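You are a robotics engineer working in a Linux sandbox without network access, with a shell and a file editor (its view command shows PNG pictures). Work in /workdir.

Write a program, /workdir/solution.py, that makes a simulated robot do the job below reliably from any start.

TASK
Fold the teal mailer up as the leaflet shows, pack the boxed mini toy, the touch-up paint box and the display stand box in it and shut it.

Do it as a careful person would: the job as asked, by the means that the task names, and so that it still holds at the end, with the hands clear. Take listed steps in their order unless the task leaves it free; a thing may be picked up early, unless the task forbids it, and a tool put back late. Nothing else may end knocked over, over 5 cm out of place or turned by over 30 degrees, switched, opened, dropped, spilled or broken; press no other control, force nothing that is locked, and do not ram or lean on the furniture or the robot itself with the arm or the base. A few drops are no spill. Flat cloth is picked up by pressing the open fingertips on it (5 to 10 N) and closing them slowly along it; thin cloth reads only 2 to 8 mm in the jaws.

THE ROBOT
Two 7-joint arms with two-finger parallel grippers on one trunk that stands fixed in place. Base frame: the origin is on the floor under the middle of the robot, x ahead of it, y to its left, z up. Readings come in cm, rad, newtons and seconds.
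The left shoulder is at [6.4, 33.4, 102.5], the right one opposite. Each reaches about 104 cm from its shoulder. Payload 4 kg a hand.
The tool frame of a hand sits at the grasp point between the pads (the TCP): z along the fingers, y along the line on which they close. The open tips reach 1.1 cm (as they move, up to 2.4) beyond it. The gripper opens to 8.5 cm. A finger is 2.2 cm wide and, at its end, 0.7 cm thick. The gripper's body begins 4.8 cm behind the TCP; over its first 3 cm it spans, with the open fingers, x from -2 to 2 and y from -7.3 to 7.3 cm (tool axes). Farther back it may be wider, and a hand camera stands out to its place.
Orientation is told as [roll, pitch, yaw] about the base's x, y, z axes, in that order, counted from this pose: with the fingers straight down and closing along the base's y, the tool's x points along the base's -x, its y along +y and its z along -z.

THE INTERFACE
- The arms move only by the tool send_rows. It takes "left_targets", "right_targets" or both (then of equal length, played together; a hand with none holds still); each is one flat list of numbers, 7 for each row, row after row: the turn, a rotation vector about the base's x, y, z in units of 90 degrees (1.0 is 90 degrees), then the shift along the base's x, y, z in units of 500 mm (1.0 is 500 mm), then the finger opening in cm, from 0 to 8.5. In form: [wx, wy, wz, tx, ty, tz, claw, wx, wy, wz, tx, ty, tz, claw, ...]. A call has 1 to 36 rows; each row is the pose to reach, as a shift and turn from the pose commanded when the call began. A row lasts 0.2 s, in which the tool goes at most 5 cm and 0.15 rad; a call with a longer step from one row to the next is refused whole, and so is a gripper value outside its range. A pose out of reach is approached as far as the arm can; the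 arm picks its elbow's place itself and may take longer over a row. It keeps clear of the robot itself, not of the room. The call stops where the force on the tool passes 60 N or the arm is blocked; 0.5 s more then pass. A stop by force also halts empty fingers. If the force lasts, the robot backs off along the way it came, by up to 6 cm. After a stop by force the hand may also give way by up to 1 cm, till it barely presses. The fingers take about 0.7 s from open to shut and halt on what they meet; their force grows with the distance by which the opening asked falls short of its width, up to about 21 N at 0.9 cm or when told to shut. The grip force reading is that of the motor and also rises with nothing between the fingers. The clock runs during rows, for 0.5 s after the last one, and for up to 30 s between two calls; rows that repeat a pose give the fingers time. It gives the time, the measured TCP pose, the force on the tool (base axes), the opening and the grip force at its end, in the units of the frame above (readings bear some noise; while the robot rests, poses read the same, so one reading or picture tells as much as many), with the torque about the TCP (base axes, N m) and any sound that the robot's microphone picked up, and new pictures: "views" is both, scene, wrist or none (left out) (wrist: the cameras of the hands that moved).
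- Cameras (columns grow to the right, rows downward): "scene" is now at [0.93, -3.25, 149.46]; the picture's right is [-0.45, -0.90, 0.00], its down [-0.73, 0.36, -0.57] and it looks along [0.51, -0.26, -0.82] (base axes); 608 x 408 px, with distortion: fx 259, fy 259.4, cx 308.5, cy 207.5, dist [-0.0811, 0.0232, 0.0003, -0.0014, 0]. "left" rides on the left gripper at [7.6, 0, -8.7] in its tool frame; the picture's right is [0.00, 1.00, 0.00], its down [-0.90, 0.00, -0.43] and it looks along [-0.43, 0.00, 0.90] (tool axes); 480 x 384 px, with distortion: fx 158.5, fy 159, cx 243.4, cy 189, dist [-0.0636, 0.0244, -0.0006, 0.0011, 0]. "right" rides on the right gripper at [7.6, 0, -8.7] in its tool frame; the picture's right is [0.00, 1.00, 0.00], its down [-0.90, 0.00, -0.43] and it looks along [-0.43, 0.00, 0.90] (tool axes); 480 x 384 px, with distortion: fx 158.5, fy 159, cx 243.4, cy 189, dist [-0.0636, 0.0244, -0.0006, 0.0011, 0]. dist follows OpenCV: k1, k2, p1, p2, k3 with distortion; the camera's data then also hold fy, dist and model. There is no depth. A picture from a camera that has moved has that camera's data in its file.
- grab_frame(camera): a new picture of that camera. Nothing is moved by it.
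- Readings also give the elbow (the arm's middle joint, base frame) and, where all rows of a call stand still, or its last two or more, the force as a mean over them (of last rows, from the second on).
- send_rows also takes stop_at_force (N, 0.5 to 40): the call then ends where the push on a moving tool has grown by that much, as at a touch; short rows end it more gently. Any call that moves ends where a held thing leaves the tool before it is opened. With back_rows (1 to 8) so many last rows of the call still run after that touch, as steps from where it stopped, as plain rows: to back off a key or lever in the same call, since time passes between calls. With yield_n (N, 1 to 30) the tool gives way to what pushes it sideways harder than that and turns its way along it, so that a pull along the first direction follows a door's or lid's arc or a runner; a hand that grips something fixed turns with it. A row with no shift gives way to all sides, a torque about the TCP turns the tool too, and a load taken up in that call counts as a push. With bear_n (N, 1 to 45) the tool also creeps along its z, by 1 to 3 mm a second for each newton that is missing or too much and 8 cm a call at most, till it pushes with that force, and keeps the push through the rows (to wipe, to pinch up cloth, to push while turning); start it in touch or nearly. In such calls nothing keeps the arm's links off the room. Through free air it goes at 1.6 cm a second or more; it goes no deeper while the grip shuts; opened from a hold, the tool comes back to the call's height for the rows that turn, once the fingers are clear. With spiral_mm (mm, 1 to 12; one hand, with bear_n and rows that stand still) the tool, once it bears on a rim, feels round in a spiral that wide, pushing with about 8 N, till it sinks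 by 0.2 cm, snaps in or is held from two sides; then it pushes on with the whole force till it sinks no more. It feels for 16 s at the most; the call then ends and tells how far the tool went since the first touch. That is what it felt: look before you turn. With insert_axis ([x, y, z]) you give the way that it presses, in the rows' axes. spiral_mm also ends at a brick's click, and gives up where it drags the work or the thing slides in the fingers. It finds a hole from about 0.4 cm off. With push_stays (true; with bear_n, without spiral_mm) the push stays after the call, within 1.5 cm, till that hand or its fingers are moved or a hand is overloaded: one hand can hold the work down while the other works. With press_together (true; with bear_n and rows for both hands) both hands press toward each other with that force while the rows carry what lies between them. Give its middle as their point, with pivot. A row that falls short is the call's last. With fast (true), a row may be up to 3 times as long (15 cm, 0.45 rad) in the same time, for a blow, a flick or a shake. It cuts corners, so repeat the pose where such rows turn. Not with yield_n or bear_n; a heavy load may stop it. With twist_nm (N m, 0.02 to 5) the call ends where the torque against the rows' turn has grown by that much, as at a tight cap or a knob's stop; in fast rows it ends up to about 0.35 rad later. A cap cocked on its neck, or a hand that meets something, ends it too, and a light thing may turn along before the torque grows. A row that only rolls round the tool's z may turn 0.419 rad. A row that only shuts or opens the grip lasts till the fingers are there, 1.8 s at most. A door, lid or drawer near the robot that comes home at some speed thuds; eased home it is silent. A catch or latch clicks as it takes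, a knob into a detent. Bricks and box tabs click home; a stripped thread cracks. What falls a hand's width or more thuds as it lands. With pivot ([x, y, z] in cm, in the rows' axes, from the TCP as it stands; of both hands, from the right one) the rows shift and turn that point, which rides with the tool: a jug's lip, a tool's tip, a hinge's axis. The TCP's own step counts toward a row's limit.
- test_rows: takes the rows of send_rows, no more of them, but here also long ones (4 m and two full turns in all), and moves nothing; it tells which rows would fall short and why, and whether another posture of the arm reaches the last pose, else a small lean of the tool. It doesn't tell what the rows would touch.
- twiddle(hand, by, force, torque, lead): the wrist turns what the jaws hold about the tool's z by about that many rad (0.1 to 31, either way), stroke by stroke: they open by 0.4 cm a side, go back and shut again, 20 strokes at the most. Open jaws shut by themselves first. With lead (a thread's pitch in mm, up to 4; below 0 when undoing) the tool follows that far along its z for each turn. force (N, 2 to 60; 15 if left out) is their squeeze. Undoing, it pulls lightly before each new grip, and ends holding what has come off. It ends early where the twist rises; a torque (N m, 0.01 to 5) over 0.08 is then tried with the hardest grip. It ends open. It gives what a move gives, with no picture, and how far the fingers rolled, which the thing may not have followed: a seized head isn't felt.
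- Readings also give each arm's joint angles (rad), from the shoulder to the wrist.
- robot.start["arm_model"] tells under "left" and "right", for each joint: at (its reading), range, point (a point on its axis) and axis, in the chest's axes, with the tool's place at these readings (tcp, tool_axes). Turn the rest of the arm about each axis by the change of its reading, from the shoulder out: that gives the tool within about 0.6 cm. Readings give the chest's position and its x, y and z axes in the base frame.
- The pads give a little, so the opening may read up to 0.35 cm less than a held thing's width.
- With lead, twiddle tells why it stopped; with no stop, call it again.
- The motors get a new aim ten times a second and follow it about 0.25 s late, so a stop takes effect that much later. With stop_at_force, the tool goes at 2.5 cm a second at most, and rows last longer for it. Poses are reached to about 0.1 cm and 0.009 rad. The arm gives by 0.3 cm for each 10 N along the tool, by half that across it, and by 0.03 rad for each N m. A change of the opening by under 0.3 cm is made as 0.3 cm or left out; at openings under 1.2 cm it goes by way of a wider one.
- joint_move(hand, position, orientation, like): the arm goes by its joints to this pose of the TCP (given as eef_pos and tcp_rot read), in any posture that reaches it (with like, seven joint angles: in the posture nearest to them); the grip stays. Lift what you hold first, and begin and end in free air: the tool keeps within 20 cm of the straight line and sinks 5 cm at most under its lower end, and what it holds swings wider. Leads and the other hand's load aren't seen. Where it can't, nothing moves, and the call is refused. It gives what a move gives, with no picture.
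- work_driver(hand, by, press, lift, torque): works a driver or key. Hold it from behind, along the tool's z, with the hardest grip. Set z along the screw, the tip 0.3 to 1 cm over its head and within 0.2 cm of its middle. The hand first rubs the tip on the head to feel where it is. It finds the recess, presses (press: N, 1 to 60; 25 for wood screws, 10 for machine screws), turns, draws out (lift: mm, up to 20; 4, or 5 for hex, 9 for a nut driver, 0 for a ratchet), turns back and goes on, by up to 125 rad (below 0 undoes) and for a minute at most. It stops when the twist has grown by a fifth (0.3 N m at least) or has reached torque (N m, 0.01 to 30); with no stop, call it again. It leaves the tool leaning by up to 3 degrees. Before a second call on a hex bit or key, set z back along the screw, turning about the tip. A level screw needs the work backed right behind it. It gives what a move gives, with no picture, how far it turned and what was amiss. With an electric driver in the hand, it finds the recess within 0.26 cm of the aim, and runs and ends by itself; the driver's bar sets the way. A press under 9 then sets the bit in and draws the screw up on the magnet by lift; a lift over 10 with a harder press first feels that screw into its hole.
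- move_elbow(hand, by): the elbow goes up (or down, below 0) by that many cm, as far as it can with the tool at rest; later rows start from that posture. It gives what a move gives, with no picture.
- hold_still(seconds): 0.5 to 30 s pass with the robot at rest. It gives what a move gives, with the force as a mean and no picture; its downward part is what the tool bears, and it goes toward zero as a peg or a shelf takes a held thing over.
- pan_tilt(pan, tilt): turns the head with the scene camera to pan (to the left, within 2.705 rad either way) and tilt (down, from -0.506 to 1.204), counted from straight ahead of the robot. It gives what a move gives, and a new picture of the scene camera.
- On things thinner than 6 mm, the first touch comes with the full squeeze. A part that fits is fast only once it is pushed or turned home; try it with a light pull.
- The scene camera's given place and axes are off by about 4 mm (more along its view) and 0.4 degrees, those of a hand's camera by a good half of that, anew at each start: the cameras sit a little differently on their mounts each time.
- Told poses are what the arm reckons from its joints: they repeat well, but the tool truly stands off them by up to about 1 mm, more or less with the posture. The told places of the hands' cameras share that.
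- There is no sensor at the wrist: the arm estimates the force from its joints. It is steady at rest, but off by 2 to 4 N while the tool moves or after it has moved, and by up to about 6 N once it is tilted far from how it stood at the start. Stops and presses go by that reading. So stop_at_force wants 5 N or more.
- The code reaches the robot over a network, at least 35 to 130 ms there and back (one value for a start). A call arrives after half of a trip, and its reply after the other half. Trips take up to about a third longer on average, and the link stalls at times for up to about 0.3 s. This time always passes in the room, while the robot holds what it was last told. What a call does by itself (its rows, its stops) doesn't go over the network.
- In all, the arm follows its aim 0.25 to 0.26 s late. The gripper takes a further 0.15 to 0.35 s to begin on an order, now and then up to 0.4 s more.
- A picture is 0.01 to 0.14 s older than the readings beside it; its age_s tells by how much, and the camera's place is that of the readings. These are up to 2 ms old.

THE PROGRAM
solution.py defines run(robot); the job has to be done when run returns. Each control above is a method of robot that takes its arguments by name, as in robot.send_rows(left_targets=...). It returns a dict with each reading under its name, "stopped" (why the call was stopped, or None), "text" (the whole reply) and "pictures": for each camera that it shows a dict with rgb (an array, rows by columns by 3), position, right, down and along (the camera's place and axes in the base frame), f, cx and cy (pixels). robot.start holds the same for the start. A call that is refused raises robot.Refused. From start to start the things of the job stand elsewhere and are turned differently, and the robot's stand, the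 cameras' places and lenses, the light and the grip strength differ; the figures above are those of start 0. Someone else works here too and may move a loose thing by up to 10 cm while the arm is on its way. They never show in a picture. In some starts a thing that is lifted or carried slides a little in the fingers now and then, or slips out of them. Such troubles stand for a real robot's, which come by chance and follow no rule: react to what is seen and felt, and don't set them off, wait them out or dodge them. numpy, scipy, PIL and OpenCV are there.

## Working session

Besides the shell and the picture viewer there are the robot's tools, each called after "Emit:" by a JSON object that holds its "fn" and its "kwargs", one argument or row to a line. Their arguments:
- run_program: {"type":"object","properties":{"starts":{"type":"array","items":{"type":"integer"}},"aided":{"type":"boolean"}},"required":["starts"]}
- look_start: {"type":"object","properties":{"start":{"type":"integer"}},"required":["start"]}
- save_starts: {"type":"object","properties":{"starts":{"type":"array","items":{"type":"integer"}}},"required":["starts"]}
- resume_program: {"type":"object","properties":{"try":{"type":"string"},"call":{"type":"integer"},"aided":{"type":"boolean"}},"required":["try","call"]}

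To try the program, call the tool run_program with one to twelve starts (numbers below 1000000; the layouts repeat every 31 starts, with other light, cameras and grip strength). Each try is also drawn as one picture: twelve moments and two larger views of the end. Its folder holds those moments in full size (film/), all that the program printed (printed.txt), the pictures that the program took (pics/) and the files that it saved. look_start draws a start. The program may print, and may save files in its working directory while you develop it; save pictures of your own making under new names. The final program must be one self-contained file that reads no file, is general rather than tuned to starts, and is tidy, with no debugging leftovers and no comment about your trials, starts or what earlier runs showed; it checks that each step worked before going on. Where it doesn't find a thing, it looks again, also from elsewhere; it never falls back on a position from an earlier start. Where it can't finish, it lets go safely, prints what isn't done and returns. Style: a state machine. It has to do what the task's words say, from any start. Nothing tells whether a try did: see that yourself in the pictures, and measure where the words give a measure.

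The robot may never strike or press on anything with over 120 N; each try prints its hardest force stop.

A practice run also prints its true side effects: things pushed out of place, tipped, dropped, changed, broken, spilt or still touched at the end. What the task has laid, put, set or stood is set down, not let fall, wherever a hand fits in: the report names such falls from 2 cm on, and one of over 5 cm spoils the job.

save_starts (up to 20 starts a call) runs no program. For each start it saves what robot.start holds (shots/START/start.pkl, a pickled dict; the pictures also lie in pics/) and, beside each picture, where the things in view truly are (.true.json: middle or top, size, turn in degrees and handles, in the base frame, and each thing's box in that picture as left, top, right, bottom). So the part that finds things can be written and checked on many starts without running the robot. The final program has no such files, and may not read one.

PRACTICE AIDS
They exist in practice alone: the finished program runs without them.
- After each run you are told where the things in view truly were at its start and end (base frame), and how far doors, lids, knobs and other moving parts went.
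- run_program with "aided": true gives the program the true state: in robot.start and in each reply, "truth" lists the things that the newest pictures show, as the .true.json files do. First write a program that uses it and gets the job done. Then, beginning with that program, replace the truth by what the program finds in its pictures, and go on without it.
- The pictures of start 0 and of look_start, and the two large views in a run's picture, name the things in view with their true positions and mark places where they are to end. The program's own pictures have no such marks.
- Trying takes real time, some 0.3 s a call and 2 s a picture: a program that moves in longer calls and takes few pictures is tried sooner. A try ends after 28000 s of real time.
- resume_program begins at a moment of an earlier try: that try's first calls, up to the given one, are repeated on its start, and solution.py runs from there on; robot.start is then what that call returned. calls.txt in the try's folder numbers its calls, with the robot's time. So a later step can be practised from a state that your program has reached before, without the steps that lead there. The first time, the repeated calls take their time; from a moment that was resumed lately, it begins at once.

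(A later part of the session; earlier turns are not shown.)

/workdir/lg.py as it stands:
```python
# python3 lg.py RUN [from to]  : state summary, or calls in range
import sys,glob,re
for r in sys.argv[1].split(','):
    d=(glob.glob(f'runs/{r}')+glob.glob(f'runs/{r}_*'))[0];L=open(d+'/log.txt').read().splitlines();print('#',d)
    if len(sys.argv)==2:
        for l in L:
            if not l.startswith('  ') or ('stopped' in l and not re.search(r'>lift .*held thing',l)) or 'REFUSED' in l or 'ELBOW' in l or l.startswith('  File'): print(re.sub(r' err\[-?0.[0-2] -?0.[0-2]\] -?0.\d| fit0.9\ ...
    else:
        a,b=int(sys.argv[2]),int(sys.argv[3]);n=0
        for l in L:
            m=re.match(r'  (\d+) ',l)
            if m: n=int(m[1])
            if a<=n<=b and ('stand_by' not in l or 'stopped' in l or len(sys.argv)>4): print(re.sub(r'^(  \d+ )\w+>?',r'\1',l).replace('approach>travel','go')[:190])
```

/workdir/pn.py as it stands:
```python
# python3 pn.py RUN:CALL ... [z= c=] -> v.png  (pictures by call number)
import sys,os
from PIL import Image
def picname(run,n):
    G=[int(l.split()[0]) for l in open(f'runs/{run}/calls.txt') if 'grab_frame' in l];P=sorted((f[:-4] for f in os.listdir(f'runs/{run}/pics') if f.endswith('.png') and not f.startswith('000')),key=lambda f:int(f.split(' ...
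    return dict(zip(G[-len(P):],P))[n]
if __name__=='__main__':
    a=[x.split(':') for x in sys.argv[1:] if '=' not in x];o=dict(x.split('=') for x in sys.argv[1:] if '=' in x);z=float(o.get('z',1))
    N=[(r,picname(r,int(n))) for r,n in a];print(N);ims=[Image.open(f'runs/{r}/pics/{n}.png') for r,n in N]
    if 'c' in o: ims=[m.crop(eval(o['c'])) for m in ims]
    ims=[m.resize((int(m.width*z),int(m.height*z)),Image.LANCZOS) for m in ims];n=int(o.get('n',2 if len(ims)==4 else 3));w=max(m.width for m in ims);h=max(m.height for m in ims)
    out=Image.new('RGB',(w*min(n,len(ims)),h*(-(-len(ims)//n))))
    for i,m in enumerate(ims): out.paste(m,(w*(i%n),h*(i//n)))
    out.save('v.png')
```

View /workdir/v.png

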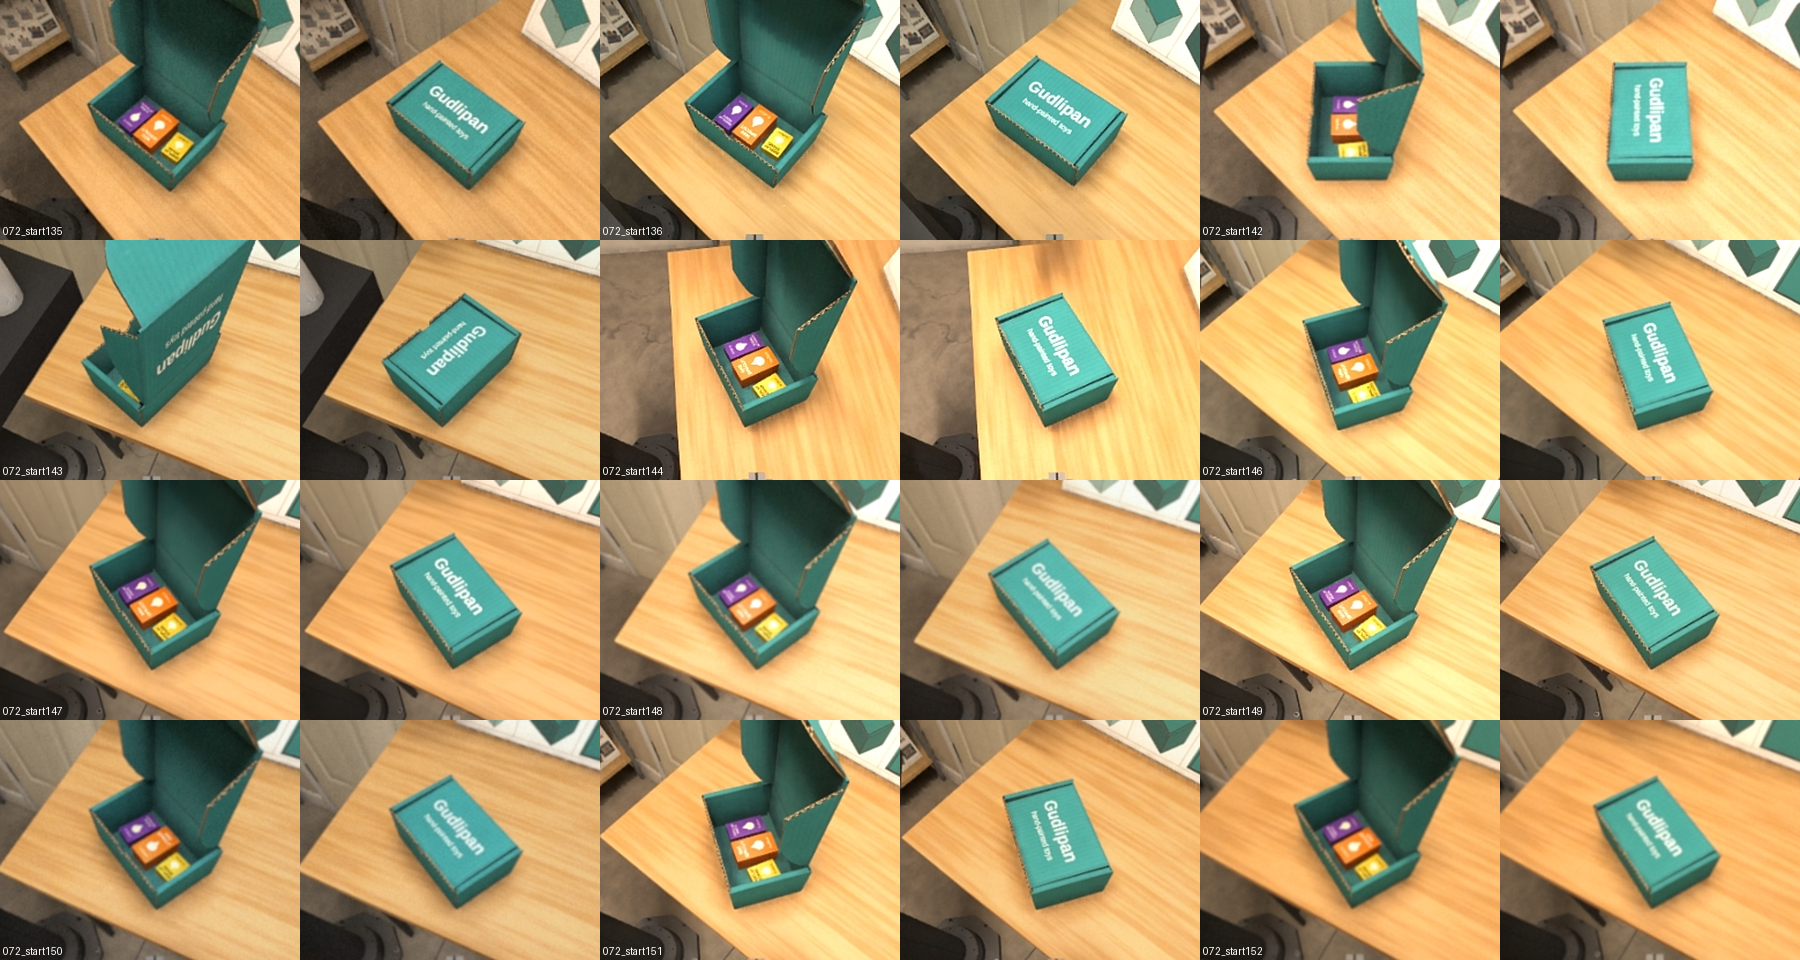

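```bash
cd /workdir; python3 lg.py 072_start136 228 280 | cut -c1-175; echo; python3 lg.py 072_start143 76 87 | cut -c1-150; python3 lg.py 072_start143 296 322 | cut -c1-150; echo; python3 lg.py 072_start146 40 67 | cut -c1-150; n=$(grep '^== flap' runs/072_start143/log.txt | tail -1 | sed 's/.*-\([0-9]*\) t.*/\1/'); python3 pn.py 072_start143:$((n-2)) 072_start143:$n
```

```text
# runs/072_start136
  228 hold_front_wall>go>follow l20 p[-11.0 -5.7 11.4] F[-0 -1 -0] w4.48
  229 hold_front_wall>go>follow l5 p[-3.7 -6.6 11.4] F[-2 -2 -1] w4.48
  231 hold_front_wall>approach>get_ready>travel>follow l3 p[-3.7 -6.6 8.4] F[1 -0 0] w4.48
  233 hold_front_wall l6 p[-3.8 -6.3 3.9] F[0 -1 -0] w0.27
  234 hold_front_wall>grip l5 p[-3.8 -6.3 3.9] F[0 -1 -0] w0.27
  235 roll>get_ready>travel>follow r16 p[25.9 0.0 2.0] F[-1 0 2] w0.00
  237 roll l3 p[-4.4 -6.2 4.8] F[-2 -2 -2] w0.32
  238 roll r4 p[21.3 -0.0 1.8] F[-2 -0 2] w0.00
  239 roll r4 p[20.1 -0.0 4.3] F[-2 -1 0] w0.00 l4 p[-3.5 -6.2 4.6] F[-2 -1 5] w0.32
  240 roll r11 p[9.8 -0.1 11.4] F[0 -1 -0] w0.00
  241 roll r22 p[9.0 -0.1 2.0] F[1 -0 0] w1.49
  242 lock>grip r5 p[9.3 0.1 2.0] F[8 1 1] w0.41
!! side walls 242 Trouble('the side wall is not in the fingers')
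== side walls 227-242 t597 M(44.2 -32.6 -81) front=90 back=90 oR=0 iR=0
  243 let_go>grip r6 p[9.0 0.0 2.0] F[1 0 1] w2.89
  244 let_go r4 p[9.0 -2.3 7.6] F[1 0 3] w2.89
  245 let_go>lift r2 p[9.0 -2.3 13.1] F[1 0 -0] w2.89
  246 let_go>grip l6 p[-3.7 -6.2 3.9] F[0 -0 -0] w2.81
  247 let_go l5 p[-7.3 -6.3 8.8] F[-2 -0 0] w2.81
  248 let_go>lift l2 p[-7.3 -6.3 12.9] F[-1 -2 -1] w2.81
  254 hold_front_wall>go>follow l20 p[-5.6 -6.3 11.4] F[-0 -1 0] w4.48
  255 hold_front_wall>go>follow l2 p[-3.7 -6.6 11.5] F[0 -0 -1] w4.48
  257 hold_front_wall>approach>get_ready>travel>follow l3 p[-3.8 -6.6 8.4] F[-0 -3 0] w4.48
  259 hold_front_wall l6 p[-3.8 -6.3 3.9] F[0 -3 0] w0.27
  260 hold_front_wall>grip l5 p[-3.8 -6.3 3.9] F[-1 -2 -1] w0.27
  261 roll>get_ready>travel>follow r16 p[26.0 0.0 2.0] F[-1 0 2] w0.00
  263 roll l3 p[-4.5 -6.2 4.9] F[1 -3 0] w0.27
  264 roll r4 p[21.3 -0.0 1.8] F[-1 -0 2] w0.00
  265 roll r4 p[20.2 -0.0 4.3] F[-0 -1 2] w0.00 l4 p[-3.7 -6.2 4.0] F[-2 -1 2] w0.27
  266 roll r11 p[9.7 -0.0 11.4] F[-0 -1 2] w0.00
  267 roll r22 p[8.5 0.0 2.2] F[-6 -1 8] w2.43
  268 lock>grip r5 p[8.5 0.0 2.2] F[-5 -1 9] w2.40
  269 lock r13 p[9.1 0.1 2.1] F[1 3 4] w0.97 heard: click, click
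  270 lock r13 p[9.1 0.0 2.0] F[5 2 1] w0.92
  271 lock>grip r6 p[9.0 -0.0 2.0] F[1 2 0] w3.00
  272 lock r6 p[8.6 1.0 8.4] F[1 1 0] w0.00
  273 lock r8 p[8.2 1.0 6.2] F[1 -0 3] w0.00 stopped in row 8 (right hand): the force on the tool passed its limit at 66 N (the readings are from after the stop); the commande
  274 lock r4 p[8.6 1.0 10.4] F[2 -0 1] w0.00
  275 release_front_wall l10 p[-3.7 -6.6 10.0] F[-2 -0 -3] w4.56
== side walls 253-280 t675 M(44.4 -33.7 -82) wR=2 wL=12

# runs/072_start143
== clear the way 67-80 t156 M(51.8 31.3 -16)
  81 shift_item>park>pick>travel>follow l7 p[-8.4 17.5 14.0] F[-1 -2 1] w0.00
  82 shift_item>park>pick>travel>follow l8 p[1.8 22.9 11.0] F[1 0 -1] w7.27
  83 shift_item>park>pick>travel>follow l11 p[18.7 31.8 5.9] F[-1 2 1] w7.27
  85 shift_item>park>pick l7 p[19.3 33.1 1.2] F[-3 -1 8] w7.37 g1.7
  86 shift_item>park>pick>clasp>grip l5 p[19.3 33.2 1.2] F[-2 -1 6] w6.96 g1.6
!! clear the way 86 Trouble('the display stand box is not in the fingers')
== clear the way 80-86 t177 M(51.8 31.3 -16)
  87 let_go>grip l5 p[19.3 33.3 1.2] F[0 0 4] w8.59 g0.6
# runs/072_start143
  296 square_back_wall>pin>approach>get_ready>travel>follow l4 p[-18.5 0.7 1.3] F[2 -1 -0] w6.48
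  297 square_back_wall>pin>press l4 p[-18.4 0.6 0.7] F[5 -3 31] w6.96 g11.5
  298 square_back_wall>stroke>get_ready>travel>follow r17 p[12.6 12.4 16.6] F[1 -2 -0] w0.00
  300 square_back_wall>stroke r9 p[12.6 6.1 13.4] F[0 -0 -1] w0.00
  301 square_back_wall>stroke>wait r0 p[12.7 6.1 13.4] F[0 -0 -0] w0.00 l0 p[-18.4 0.6 0.7] F[4 -3 31] w6.96 g11.2
  302 square_back_wall>stroke r6 p[12.7 12.6 16.5] F[0 0 -0] w0.00
  303 square_back_wall>lift l2 p[-18.2 0.4 4.9] F[0 -2 -0] w6.43 stopped in row 2 (left hand): the held thing left the tool; the commanded pose is now
  304 square_back_wall>lift l1 p[-18.2 0.5 5.0] F[1 -1 -0] w6.43
  310 hold_front_wall>go>follow r30 p[3.7 -6.6 11.5] F[1 -0 -0] w4.49
!! side walls 311 Trouble('the mailer has moved')
== side walls 291-311 t717 M(37.3 30.5 -133) front=107 back=90
  312 let_go>grip r6 p[3.7 -6.6 11.5] F[1 -0 -0] w6.96
  313 let_go r5 p[7.3 -6.5 16.3] F[-1 -1 -1] w6.96
  314 let_go>lift r1 p[7.2 -6.6 16.3] F[-1 -1 -1] w6.96
  319 square_back_wall>pin>go>follow l11 p[-10.9 -9.2 13.0] F[4 -1 -1] w3.29
  320 square_back_wall>pin>go>follow l6 p[-16.3 -2.2 10.8] F[2 -1 -2] w6.48
  321 square_back_wall>pin>go>follow l3 p[-18.4 0.6 10.0] F[2 -0 0] w6.48

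# runs/072_start146
  40 shift_item>park>pick>clasp>grip l5 p[18.1 13.6 0.7] F[1 2 -2] w7.88
  41 shift_item>park>pick>clasp>grip l5 p[18.2 13.6 0.7] F[1 1 -2] w7.60
  42 shift_item>park>pick>clasp>grip l5 p[18.2 13.6 0.7] F[-0 3 -3] w7.28
  43 shift_item>park>pick>clasp>grip l5 p[18.2 13.6 0.6] F[0 3 -2] w6.88
  44 shift_item>park>pick>clasp>wait r0 p[15.5 -15.8 17.0] F[0 -0 -2] w0.00 l0 p[18.2 13.6 0.7] F[0 3 -2] w6.88
  45 shift_item>park>pick>clasp>grip l5 p[18.1 13.6 0.7] F[1 2 -1] w7.28
  46 shift_item>park>pick>clasp>grip l5 p[18.1 13.6 0.7] F[0 2 -2] w6.88
  47 shift_item>park>pick>clasp>wait r0 p[15.5 -15.8 17.0] F[0 -0 -2] w0.00 l0 p[18.1 13.6 0.7] F[0 2 -2] w6.88
  48 shift_item>park>pick>clasp>grip l5 p[18.1 13.6 0.7] F[-1 2 -1] w7.28
  49 shift_item>park>pick>clasp>grip l5 p[18.1 13.6 0.7] F[-1 2 -2] w6.88
  50 shift_item>park>pick>clasp>wait r0 p[15.5 -15.8 17.0] F[0 -0 -2] w0.00 l0 p[18.1 13.6 0.7] F[-1 2 -2] w6.88
  51 shift_item>park>pick>clasp>grip l5 p[18.1 13.6 0.7] F[-1 2 -1] w7.28
  52 shift_item>park>pick>clasp>grip l5 p[18.2 13.6 0.7] F[0 3 -2] w6.88
  53 shift_item>park>pick>clasp>wait r0 p[15.5 -15.8 17.0] F[0 -0 -2] w0.00 l0 p[18.2 13.6 0.7] F[0 3 -2] w6.88
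  54 shift_item>park>pick>clasp>grip l5 p[18.1 13.6 0.7] F[-1 4 -1] w7.28
!! clear the way 54 Trouble('the touch-up paint box is not in the fingers')
== clear the way 34-54 t102 M(52.0 4.5 -50)
  55 let_go>grip l5 p[18.1 13.6 0.7] F[-0 2 1] w8.48
  56 let_go l4 p[15.9 13.7 6.2] F[-0 3 -1] w8.48
  57 let_go>lift l2 p[15.9 13.6 13.0] F[-0 3 -2] w8.48
  63 shift_item>park>pick>travel>follow l12 p[-0.9 11.6 11.2] F[-0 3 0] w1.68
  64 shift_item>park>pick>travel>follow l12 p[16.6 13.6 5.9] F[0 4 -1] w8.48
  65 shift_item>park>pick>travel>follow l1 p[16.5 13.5 5.9] F[-1 3 -2] w8.48
!! clear the way 66 Trouble('the touch-up paint box is not where it seemed to be')
== clear the way 62-66 t126 M(52.1 4.5 -50)
  67 let_go>grip l5 p[16.5 13.5 5.9] F[-1 3 -2] w8.48
[('072_start143', '657_scene'), ('072_start143', '659_left')]
```

View /workdir/v.png

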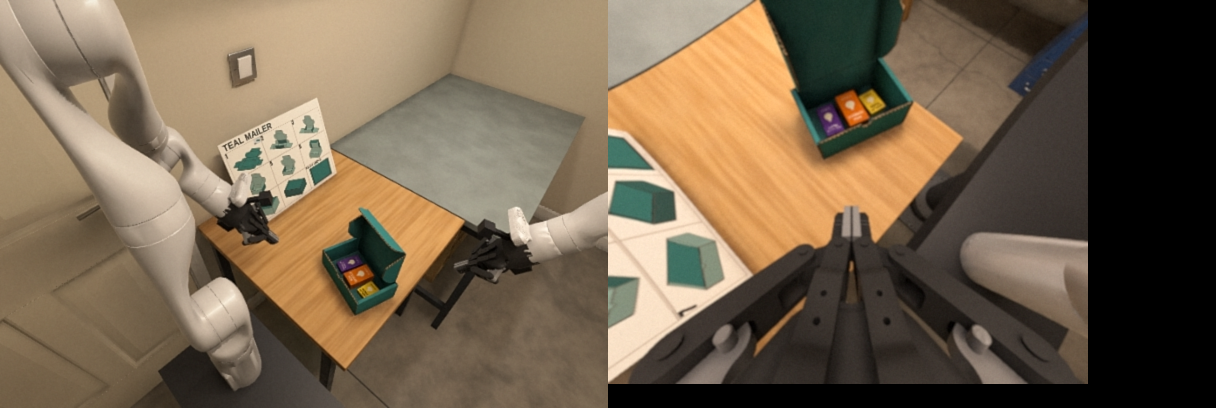

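```bash
cd /workdir; for d in runs/072_* runs/069_*; do echo -n "${d#runs/}: "; grep -E -B2 "lock>wait|limit" $d/log.txt | grep -E "lock [rl]8|lock>wait" | sed -E 's/ +[0-9]+ side_walls>//; s/stopped.*limit at ([0-9]+).*/STOP\1/; s/ w[0-9.]+//g' | awk '/lock [rl]8/{printf "%s | ", $0}'; echo; done | cut -c1-200; grep -h "lock " runs/072_start146/log.txt runs/072_start152/log.txt runs/072_start147/log.txt| cut -c1-120
```

```text
072_start135: lock l8 p[-8.5 1.1 6.8] F[-4 -7 23] | lock r8 p[8.5 1.1 6.6] F[-4 -3 28] | 
072_start136: lock l8 p[-8.4 1.1 6.8] F[-6 -2 20] | lock r8 p[8.2 1.0 6.2] F[1 -0 3] STOP66 | 
072_start142: lock l8 p[-8.3 1.2 6.6] F[-0 -2 25] | lock r8 p[8.6 1.1 6.8] F[5 -11 23] | 
072_start143: lock l8 p[-8.5 1.0 6.8] F[6 -5 40] | lock r8 p[8.3 1.2 6.7] F[0 -2 16] | 
072_start144: lock l8 p[-8.3 1.1 6.6] F[-2 -2 26] | lock r8 p[8.3 1.3 6.6] F[0 -7 21] | 
072_start146: lock l8 p[-8.5 1.1 6.6] F[-2 -0 24] | lock r8 p[8.1 1.0 6.4] F[-3 -4 15] | 
072_start147: lock l8 p[-8.3 1.1 6.6] F[-3 -4 21] | lock r8 p[8.5 1.2 6.6] F[-0 -4 20] | 
072_start148: lock l8 p[-8.5 1.0 6.8] F[-6 -3 24] | lock r8 p[8.5 1.2 6.6] F[-1 -5 24] heard: click, click | 
072_start149: lock l8 p[-8.3 1.1 6.6] F[-3 -1 22] | lock r8 p[8.5 1.0 6.7] F[0 -9 25] | 
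072_start150: lock l8 p[-8.3 1.0 6.6] F[-2 -2 20] | lock r8 p[8.4 1.3 6.6] F[-2 -3 21] heard: click, click | 
072_start151: lock l8 p[-8.2 1.1 6.7] F[3 -0 22] heard: click, click | lock r8 p[8.4 1.2 6.7] F[-1 -4 24] | 
072_start152: lock l8 p[-8.1 1.0 6.2] F[3 -2 17] | lock r8 p[8.4 1.3 6.6] F[-1 -6 24] | 
069_start101: lock l8 p[-8.3 1.1 6.7] F[0 -1 23] | lock r8 p[8.4 1.2 6.6] F[-0 -5 21] | 
069_start104: lock l8 p[-8.5 1.0 6.8] F[-4 -2 19] | lock r8 p[8.2 1.1 6.2] F[-9 -9 20] | 
069_start105: lock l8 p[-8.6 1.1 6.9] F[-6 -1 24] | lock r8 p[8.4 1.1 6.6] F[-7 -6 29] | 
069_start106: lock l8 p[-8.4 1.2 6.7] F[-1 -2 23] | lock r8 p[8.4 1.3 6.7] F[-2 -4 22] | 
069_start111: lock l8 p[-8.3 1.1 6.6] F[-1 -3 26] | lock r8 p[8.4 1.3 6.7] F[0 -7 20] | 
069_start112: lock l8 p[-8.6 1.0 6.8] F[6 -3 35] | lock r8 p[8.4 1.1 6.8] F[6 -6 20] | 
069_start114: lock l8 p[-8.4 1.2 6.6] F[-1 -5 24] | lock r8 p[8.4 1.2 6.7] F[-1 -3 20] | 
069_start93: lock l8 p[-8.3 1.2 6.6] F[-1 -3 20] | lock r8 p[8.5 1.2 6.6] F[-3 -3 20] | 
069_start94: lock l8 p[-8.1 0.9 6.2] F[-1 -3 17] | lock r8 p[8.4 1.3 6.6] F[-2 -5 22] | 
069_start95: lock l8 p[-8.4 1.1 6.6] F[1 -2 25] | lock r8 p[8.5 1.2 6.7] F[-2 -6 22] heard: click, click | 
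069_start96: lock l8 p[-8.4 1.1 6.6] F[1 -4 24] | lock r8 p[8.5 1.3 6.6] F[-2 -5 21] | 
069_start98: lock l8 p[-8.4 1.1 6.6] F[-4 -2 20] | lock r8 p[8.2 1.0 6.3] F[-3 -7 20] | 
  278 side_walls>lock l13 p[-9.2 -0.1 2.2] F[-2 2 5] w0.96 heard: click, click
  280 side_walls>lock l6 p[-8.7 1.0 8.5] F[-2 0 -0] w0.00
  281 side_walls>lock l8 p[-8.5 1.1 6.6] F[-2 -0 24] w0.00
  283 side_walls>lock l5 p[-8.7 1.0 10.5] F[-1 3 -2] w0.00
  304 side_walls>lock r13 p[9.1 0.1 2.3] F[2 1 4] w0.92 heard: click, click
  306 side_walls>lock r6 p[8.6 0.9 8.4] F[1 -2 -2] w0.00
  307 side_walls>lock r8 p[8.1 1.0 6.4] F[-3 -4 15] w0.00
  309 side_walls>lock r5 p[8.6 0.9 10.5] F[-2 1 1] w0.00
  263 side_walls>lock l13 p[-9.1 0.1 2.1] F[-2 2 4] w0.94 heard: click, click
  265 side_walls>lock l6 p[-8.6 1.1 8.4] F[0 -0 -1] w0.00
  266 side_walls>lock l8 p[-8.1 1.0 6.2] F[3 -2 17] w0.00
  268 side_walls>lock l5 p[-8.5 1.1 10.4] F[-1 -1 -0] w0.00
  289 side_walls>lock r13 p[9.0 0.2 2.2] F[1 0 5] w0.97 heard: click, click
  291 side_walls>lock r6 p[8.5 1.1 8.4] F[0 -1 1] w0.00
  292 side_walls>lock r8 p[8.4 1.3 6.6] F[-1 -6 24] w0.00
  294 side_walls>lock r5 p[8.6 1.1 10.4] F[0 -1 -0] w0.00
  241 side_walls>lock l13 p[-9.0 0.0 2.1] F[-0 1 1] w0.97 heard: click, click
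  243 side_walls>lock l6 p[-8.5 1.0 8.4] F[-0 -2 -1] w0.00
  244 side_walls>lock l8 p[-8.3 1.1 6.6] F[-3 -4 21] w0.00
  246 side_walls>lock l5 p[-8.5 1.0 10.4] F[-0 -1 -2] w0.00
  270 side_walls>lock r13 p[9.1 0.0 2.2] F[1 -1 2] w0.94
  272 side_walls>lock r6 p[8.6 0.9 8.4] F[1 -0 -0] w0.00
  273 side_walls>lock r8 p[8.5 1.2 6.6] F[-0 -4 20] w0.00
  275 side_walls>lock r5 p[8.6 1.0 10.4] F[2 -1 -1] w0.00
```

```bash
cd /workdir; ls; cat build.sh; wc -l src/*.py; awk 'length>120 {print FILENAME":"FNR": "length}' src/*.py
```

```text
armdata.py
build.sh
ck.py
clr.py
des.py
dev.py
dev_tail.py
ed.py
exp.py
final.py
geo.py
jt.py
lay.py
lg.py
lib0.py
lib1.py
mall.sh
mk.sh
mock.py
mock2.py
mockjob.py
mv.py
ops.py
ops_v1.py
pc.py
pics
pn.py
res.py
runs
rv.py
sh.py
shots
smoke.py
solution.py
src
start0
t.py
t1.py
t2.py
t3.py
t4.py
t5.py
t6.py
t6b.py
t7.py
t8.py
t9.py
tmp
v.png
vt.py
vt2.py
vt3.py
vt4.py
vt5.py
x1.py
x2.py
x3.py
x_grip.py
cat src/[a-f]_*.py > final.py
cat final.py dev_tail.py > solution.py
   343 src/a_geom.py
   401 src/b_vision.py
   297 src/c_moves.py
   223 src/d_plan.py
   209 src/e_hands.py
   711 src/f_job.py
  2184 total
src/a_geom.py:293: 121
src/b_vision.py:31: 125
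src/b_vision.py:41: 126
src/b_vision.py:176: 121
src/b_vision.py:178: 122
src/b_vision.py:235: 122
src/b_vision.py:306: 123
src/b_vision.py:343: 121
src/b_vision.py:391: 124
src/c_moves.py:90: 121
src/c_moves.py:112: 126
src/d_plan.py:44: 132
src/d_plan.py:71: 126
src/d_plan.py:95: 129
src/d_plan.py:121: 124
src/d_plan.py:143: 127
src/d_plan.py:195: 123
src/d_plan.py:207: 123
src/d_plan.py:219: 133
src/d_plan.py:221: 123
src/d_plan.py:222: 124
src/f_job.py:68: 125
src/f_job.py:93: 127
src/f_job.py:103: 125
src/f_job.py:145: 124
src/f_job.py:291: 132
src/f_job.py:311: 122
src/f_job.py:336: 127
src/f_job.py:350: 123
src/f_job.py:413: 127
src/f_job.py:452: 122
src/f_job.py:595: 122
```

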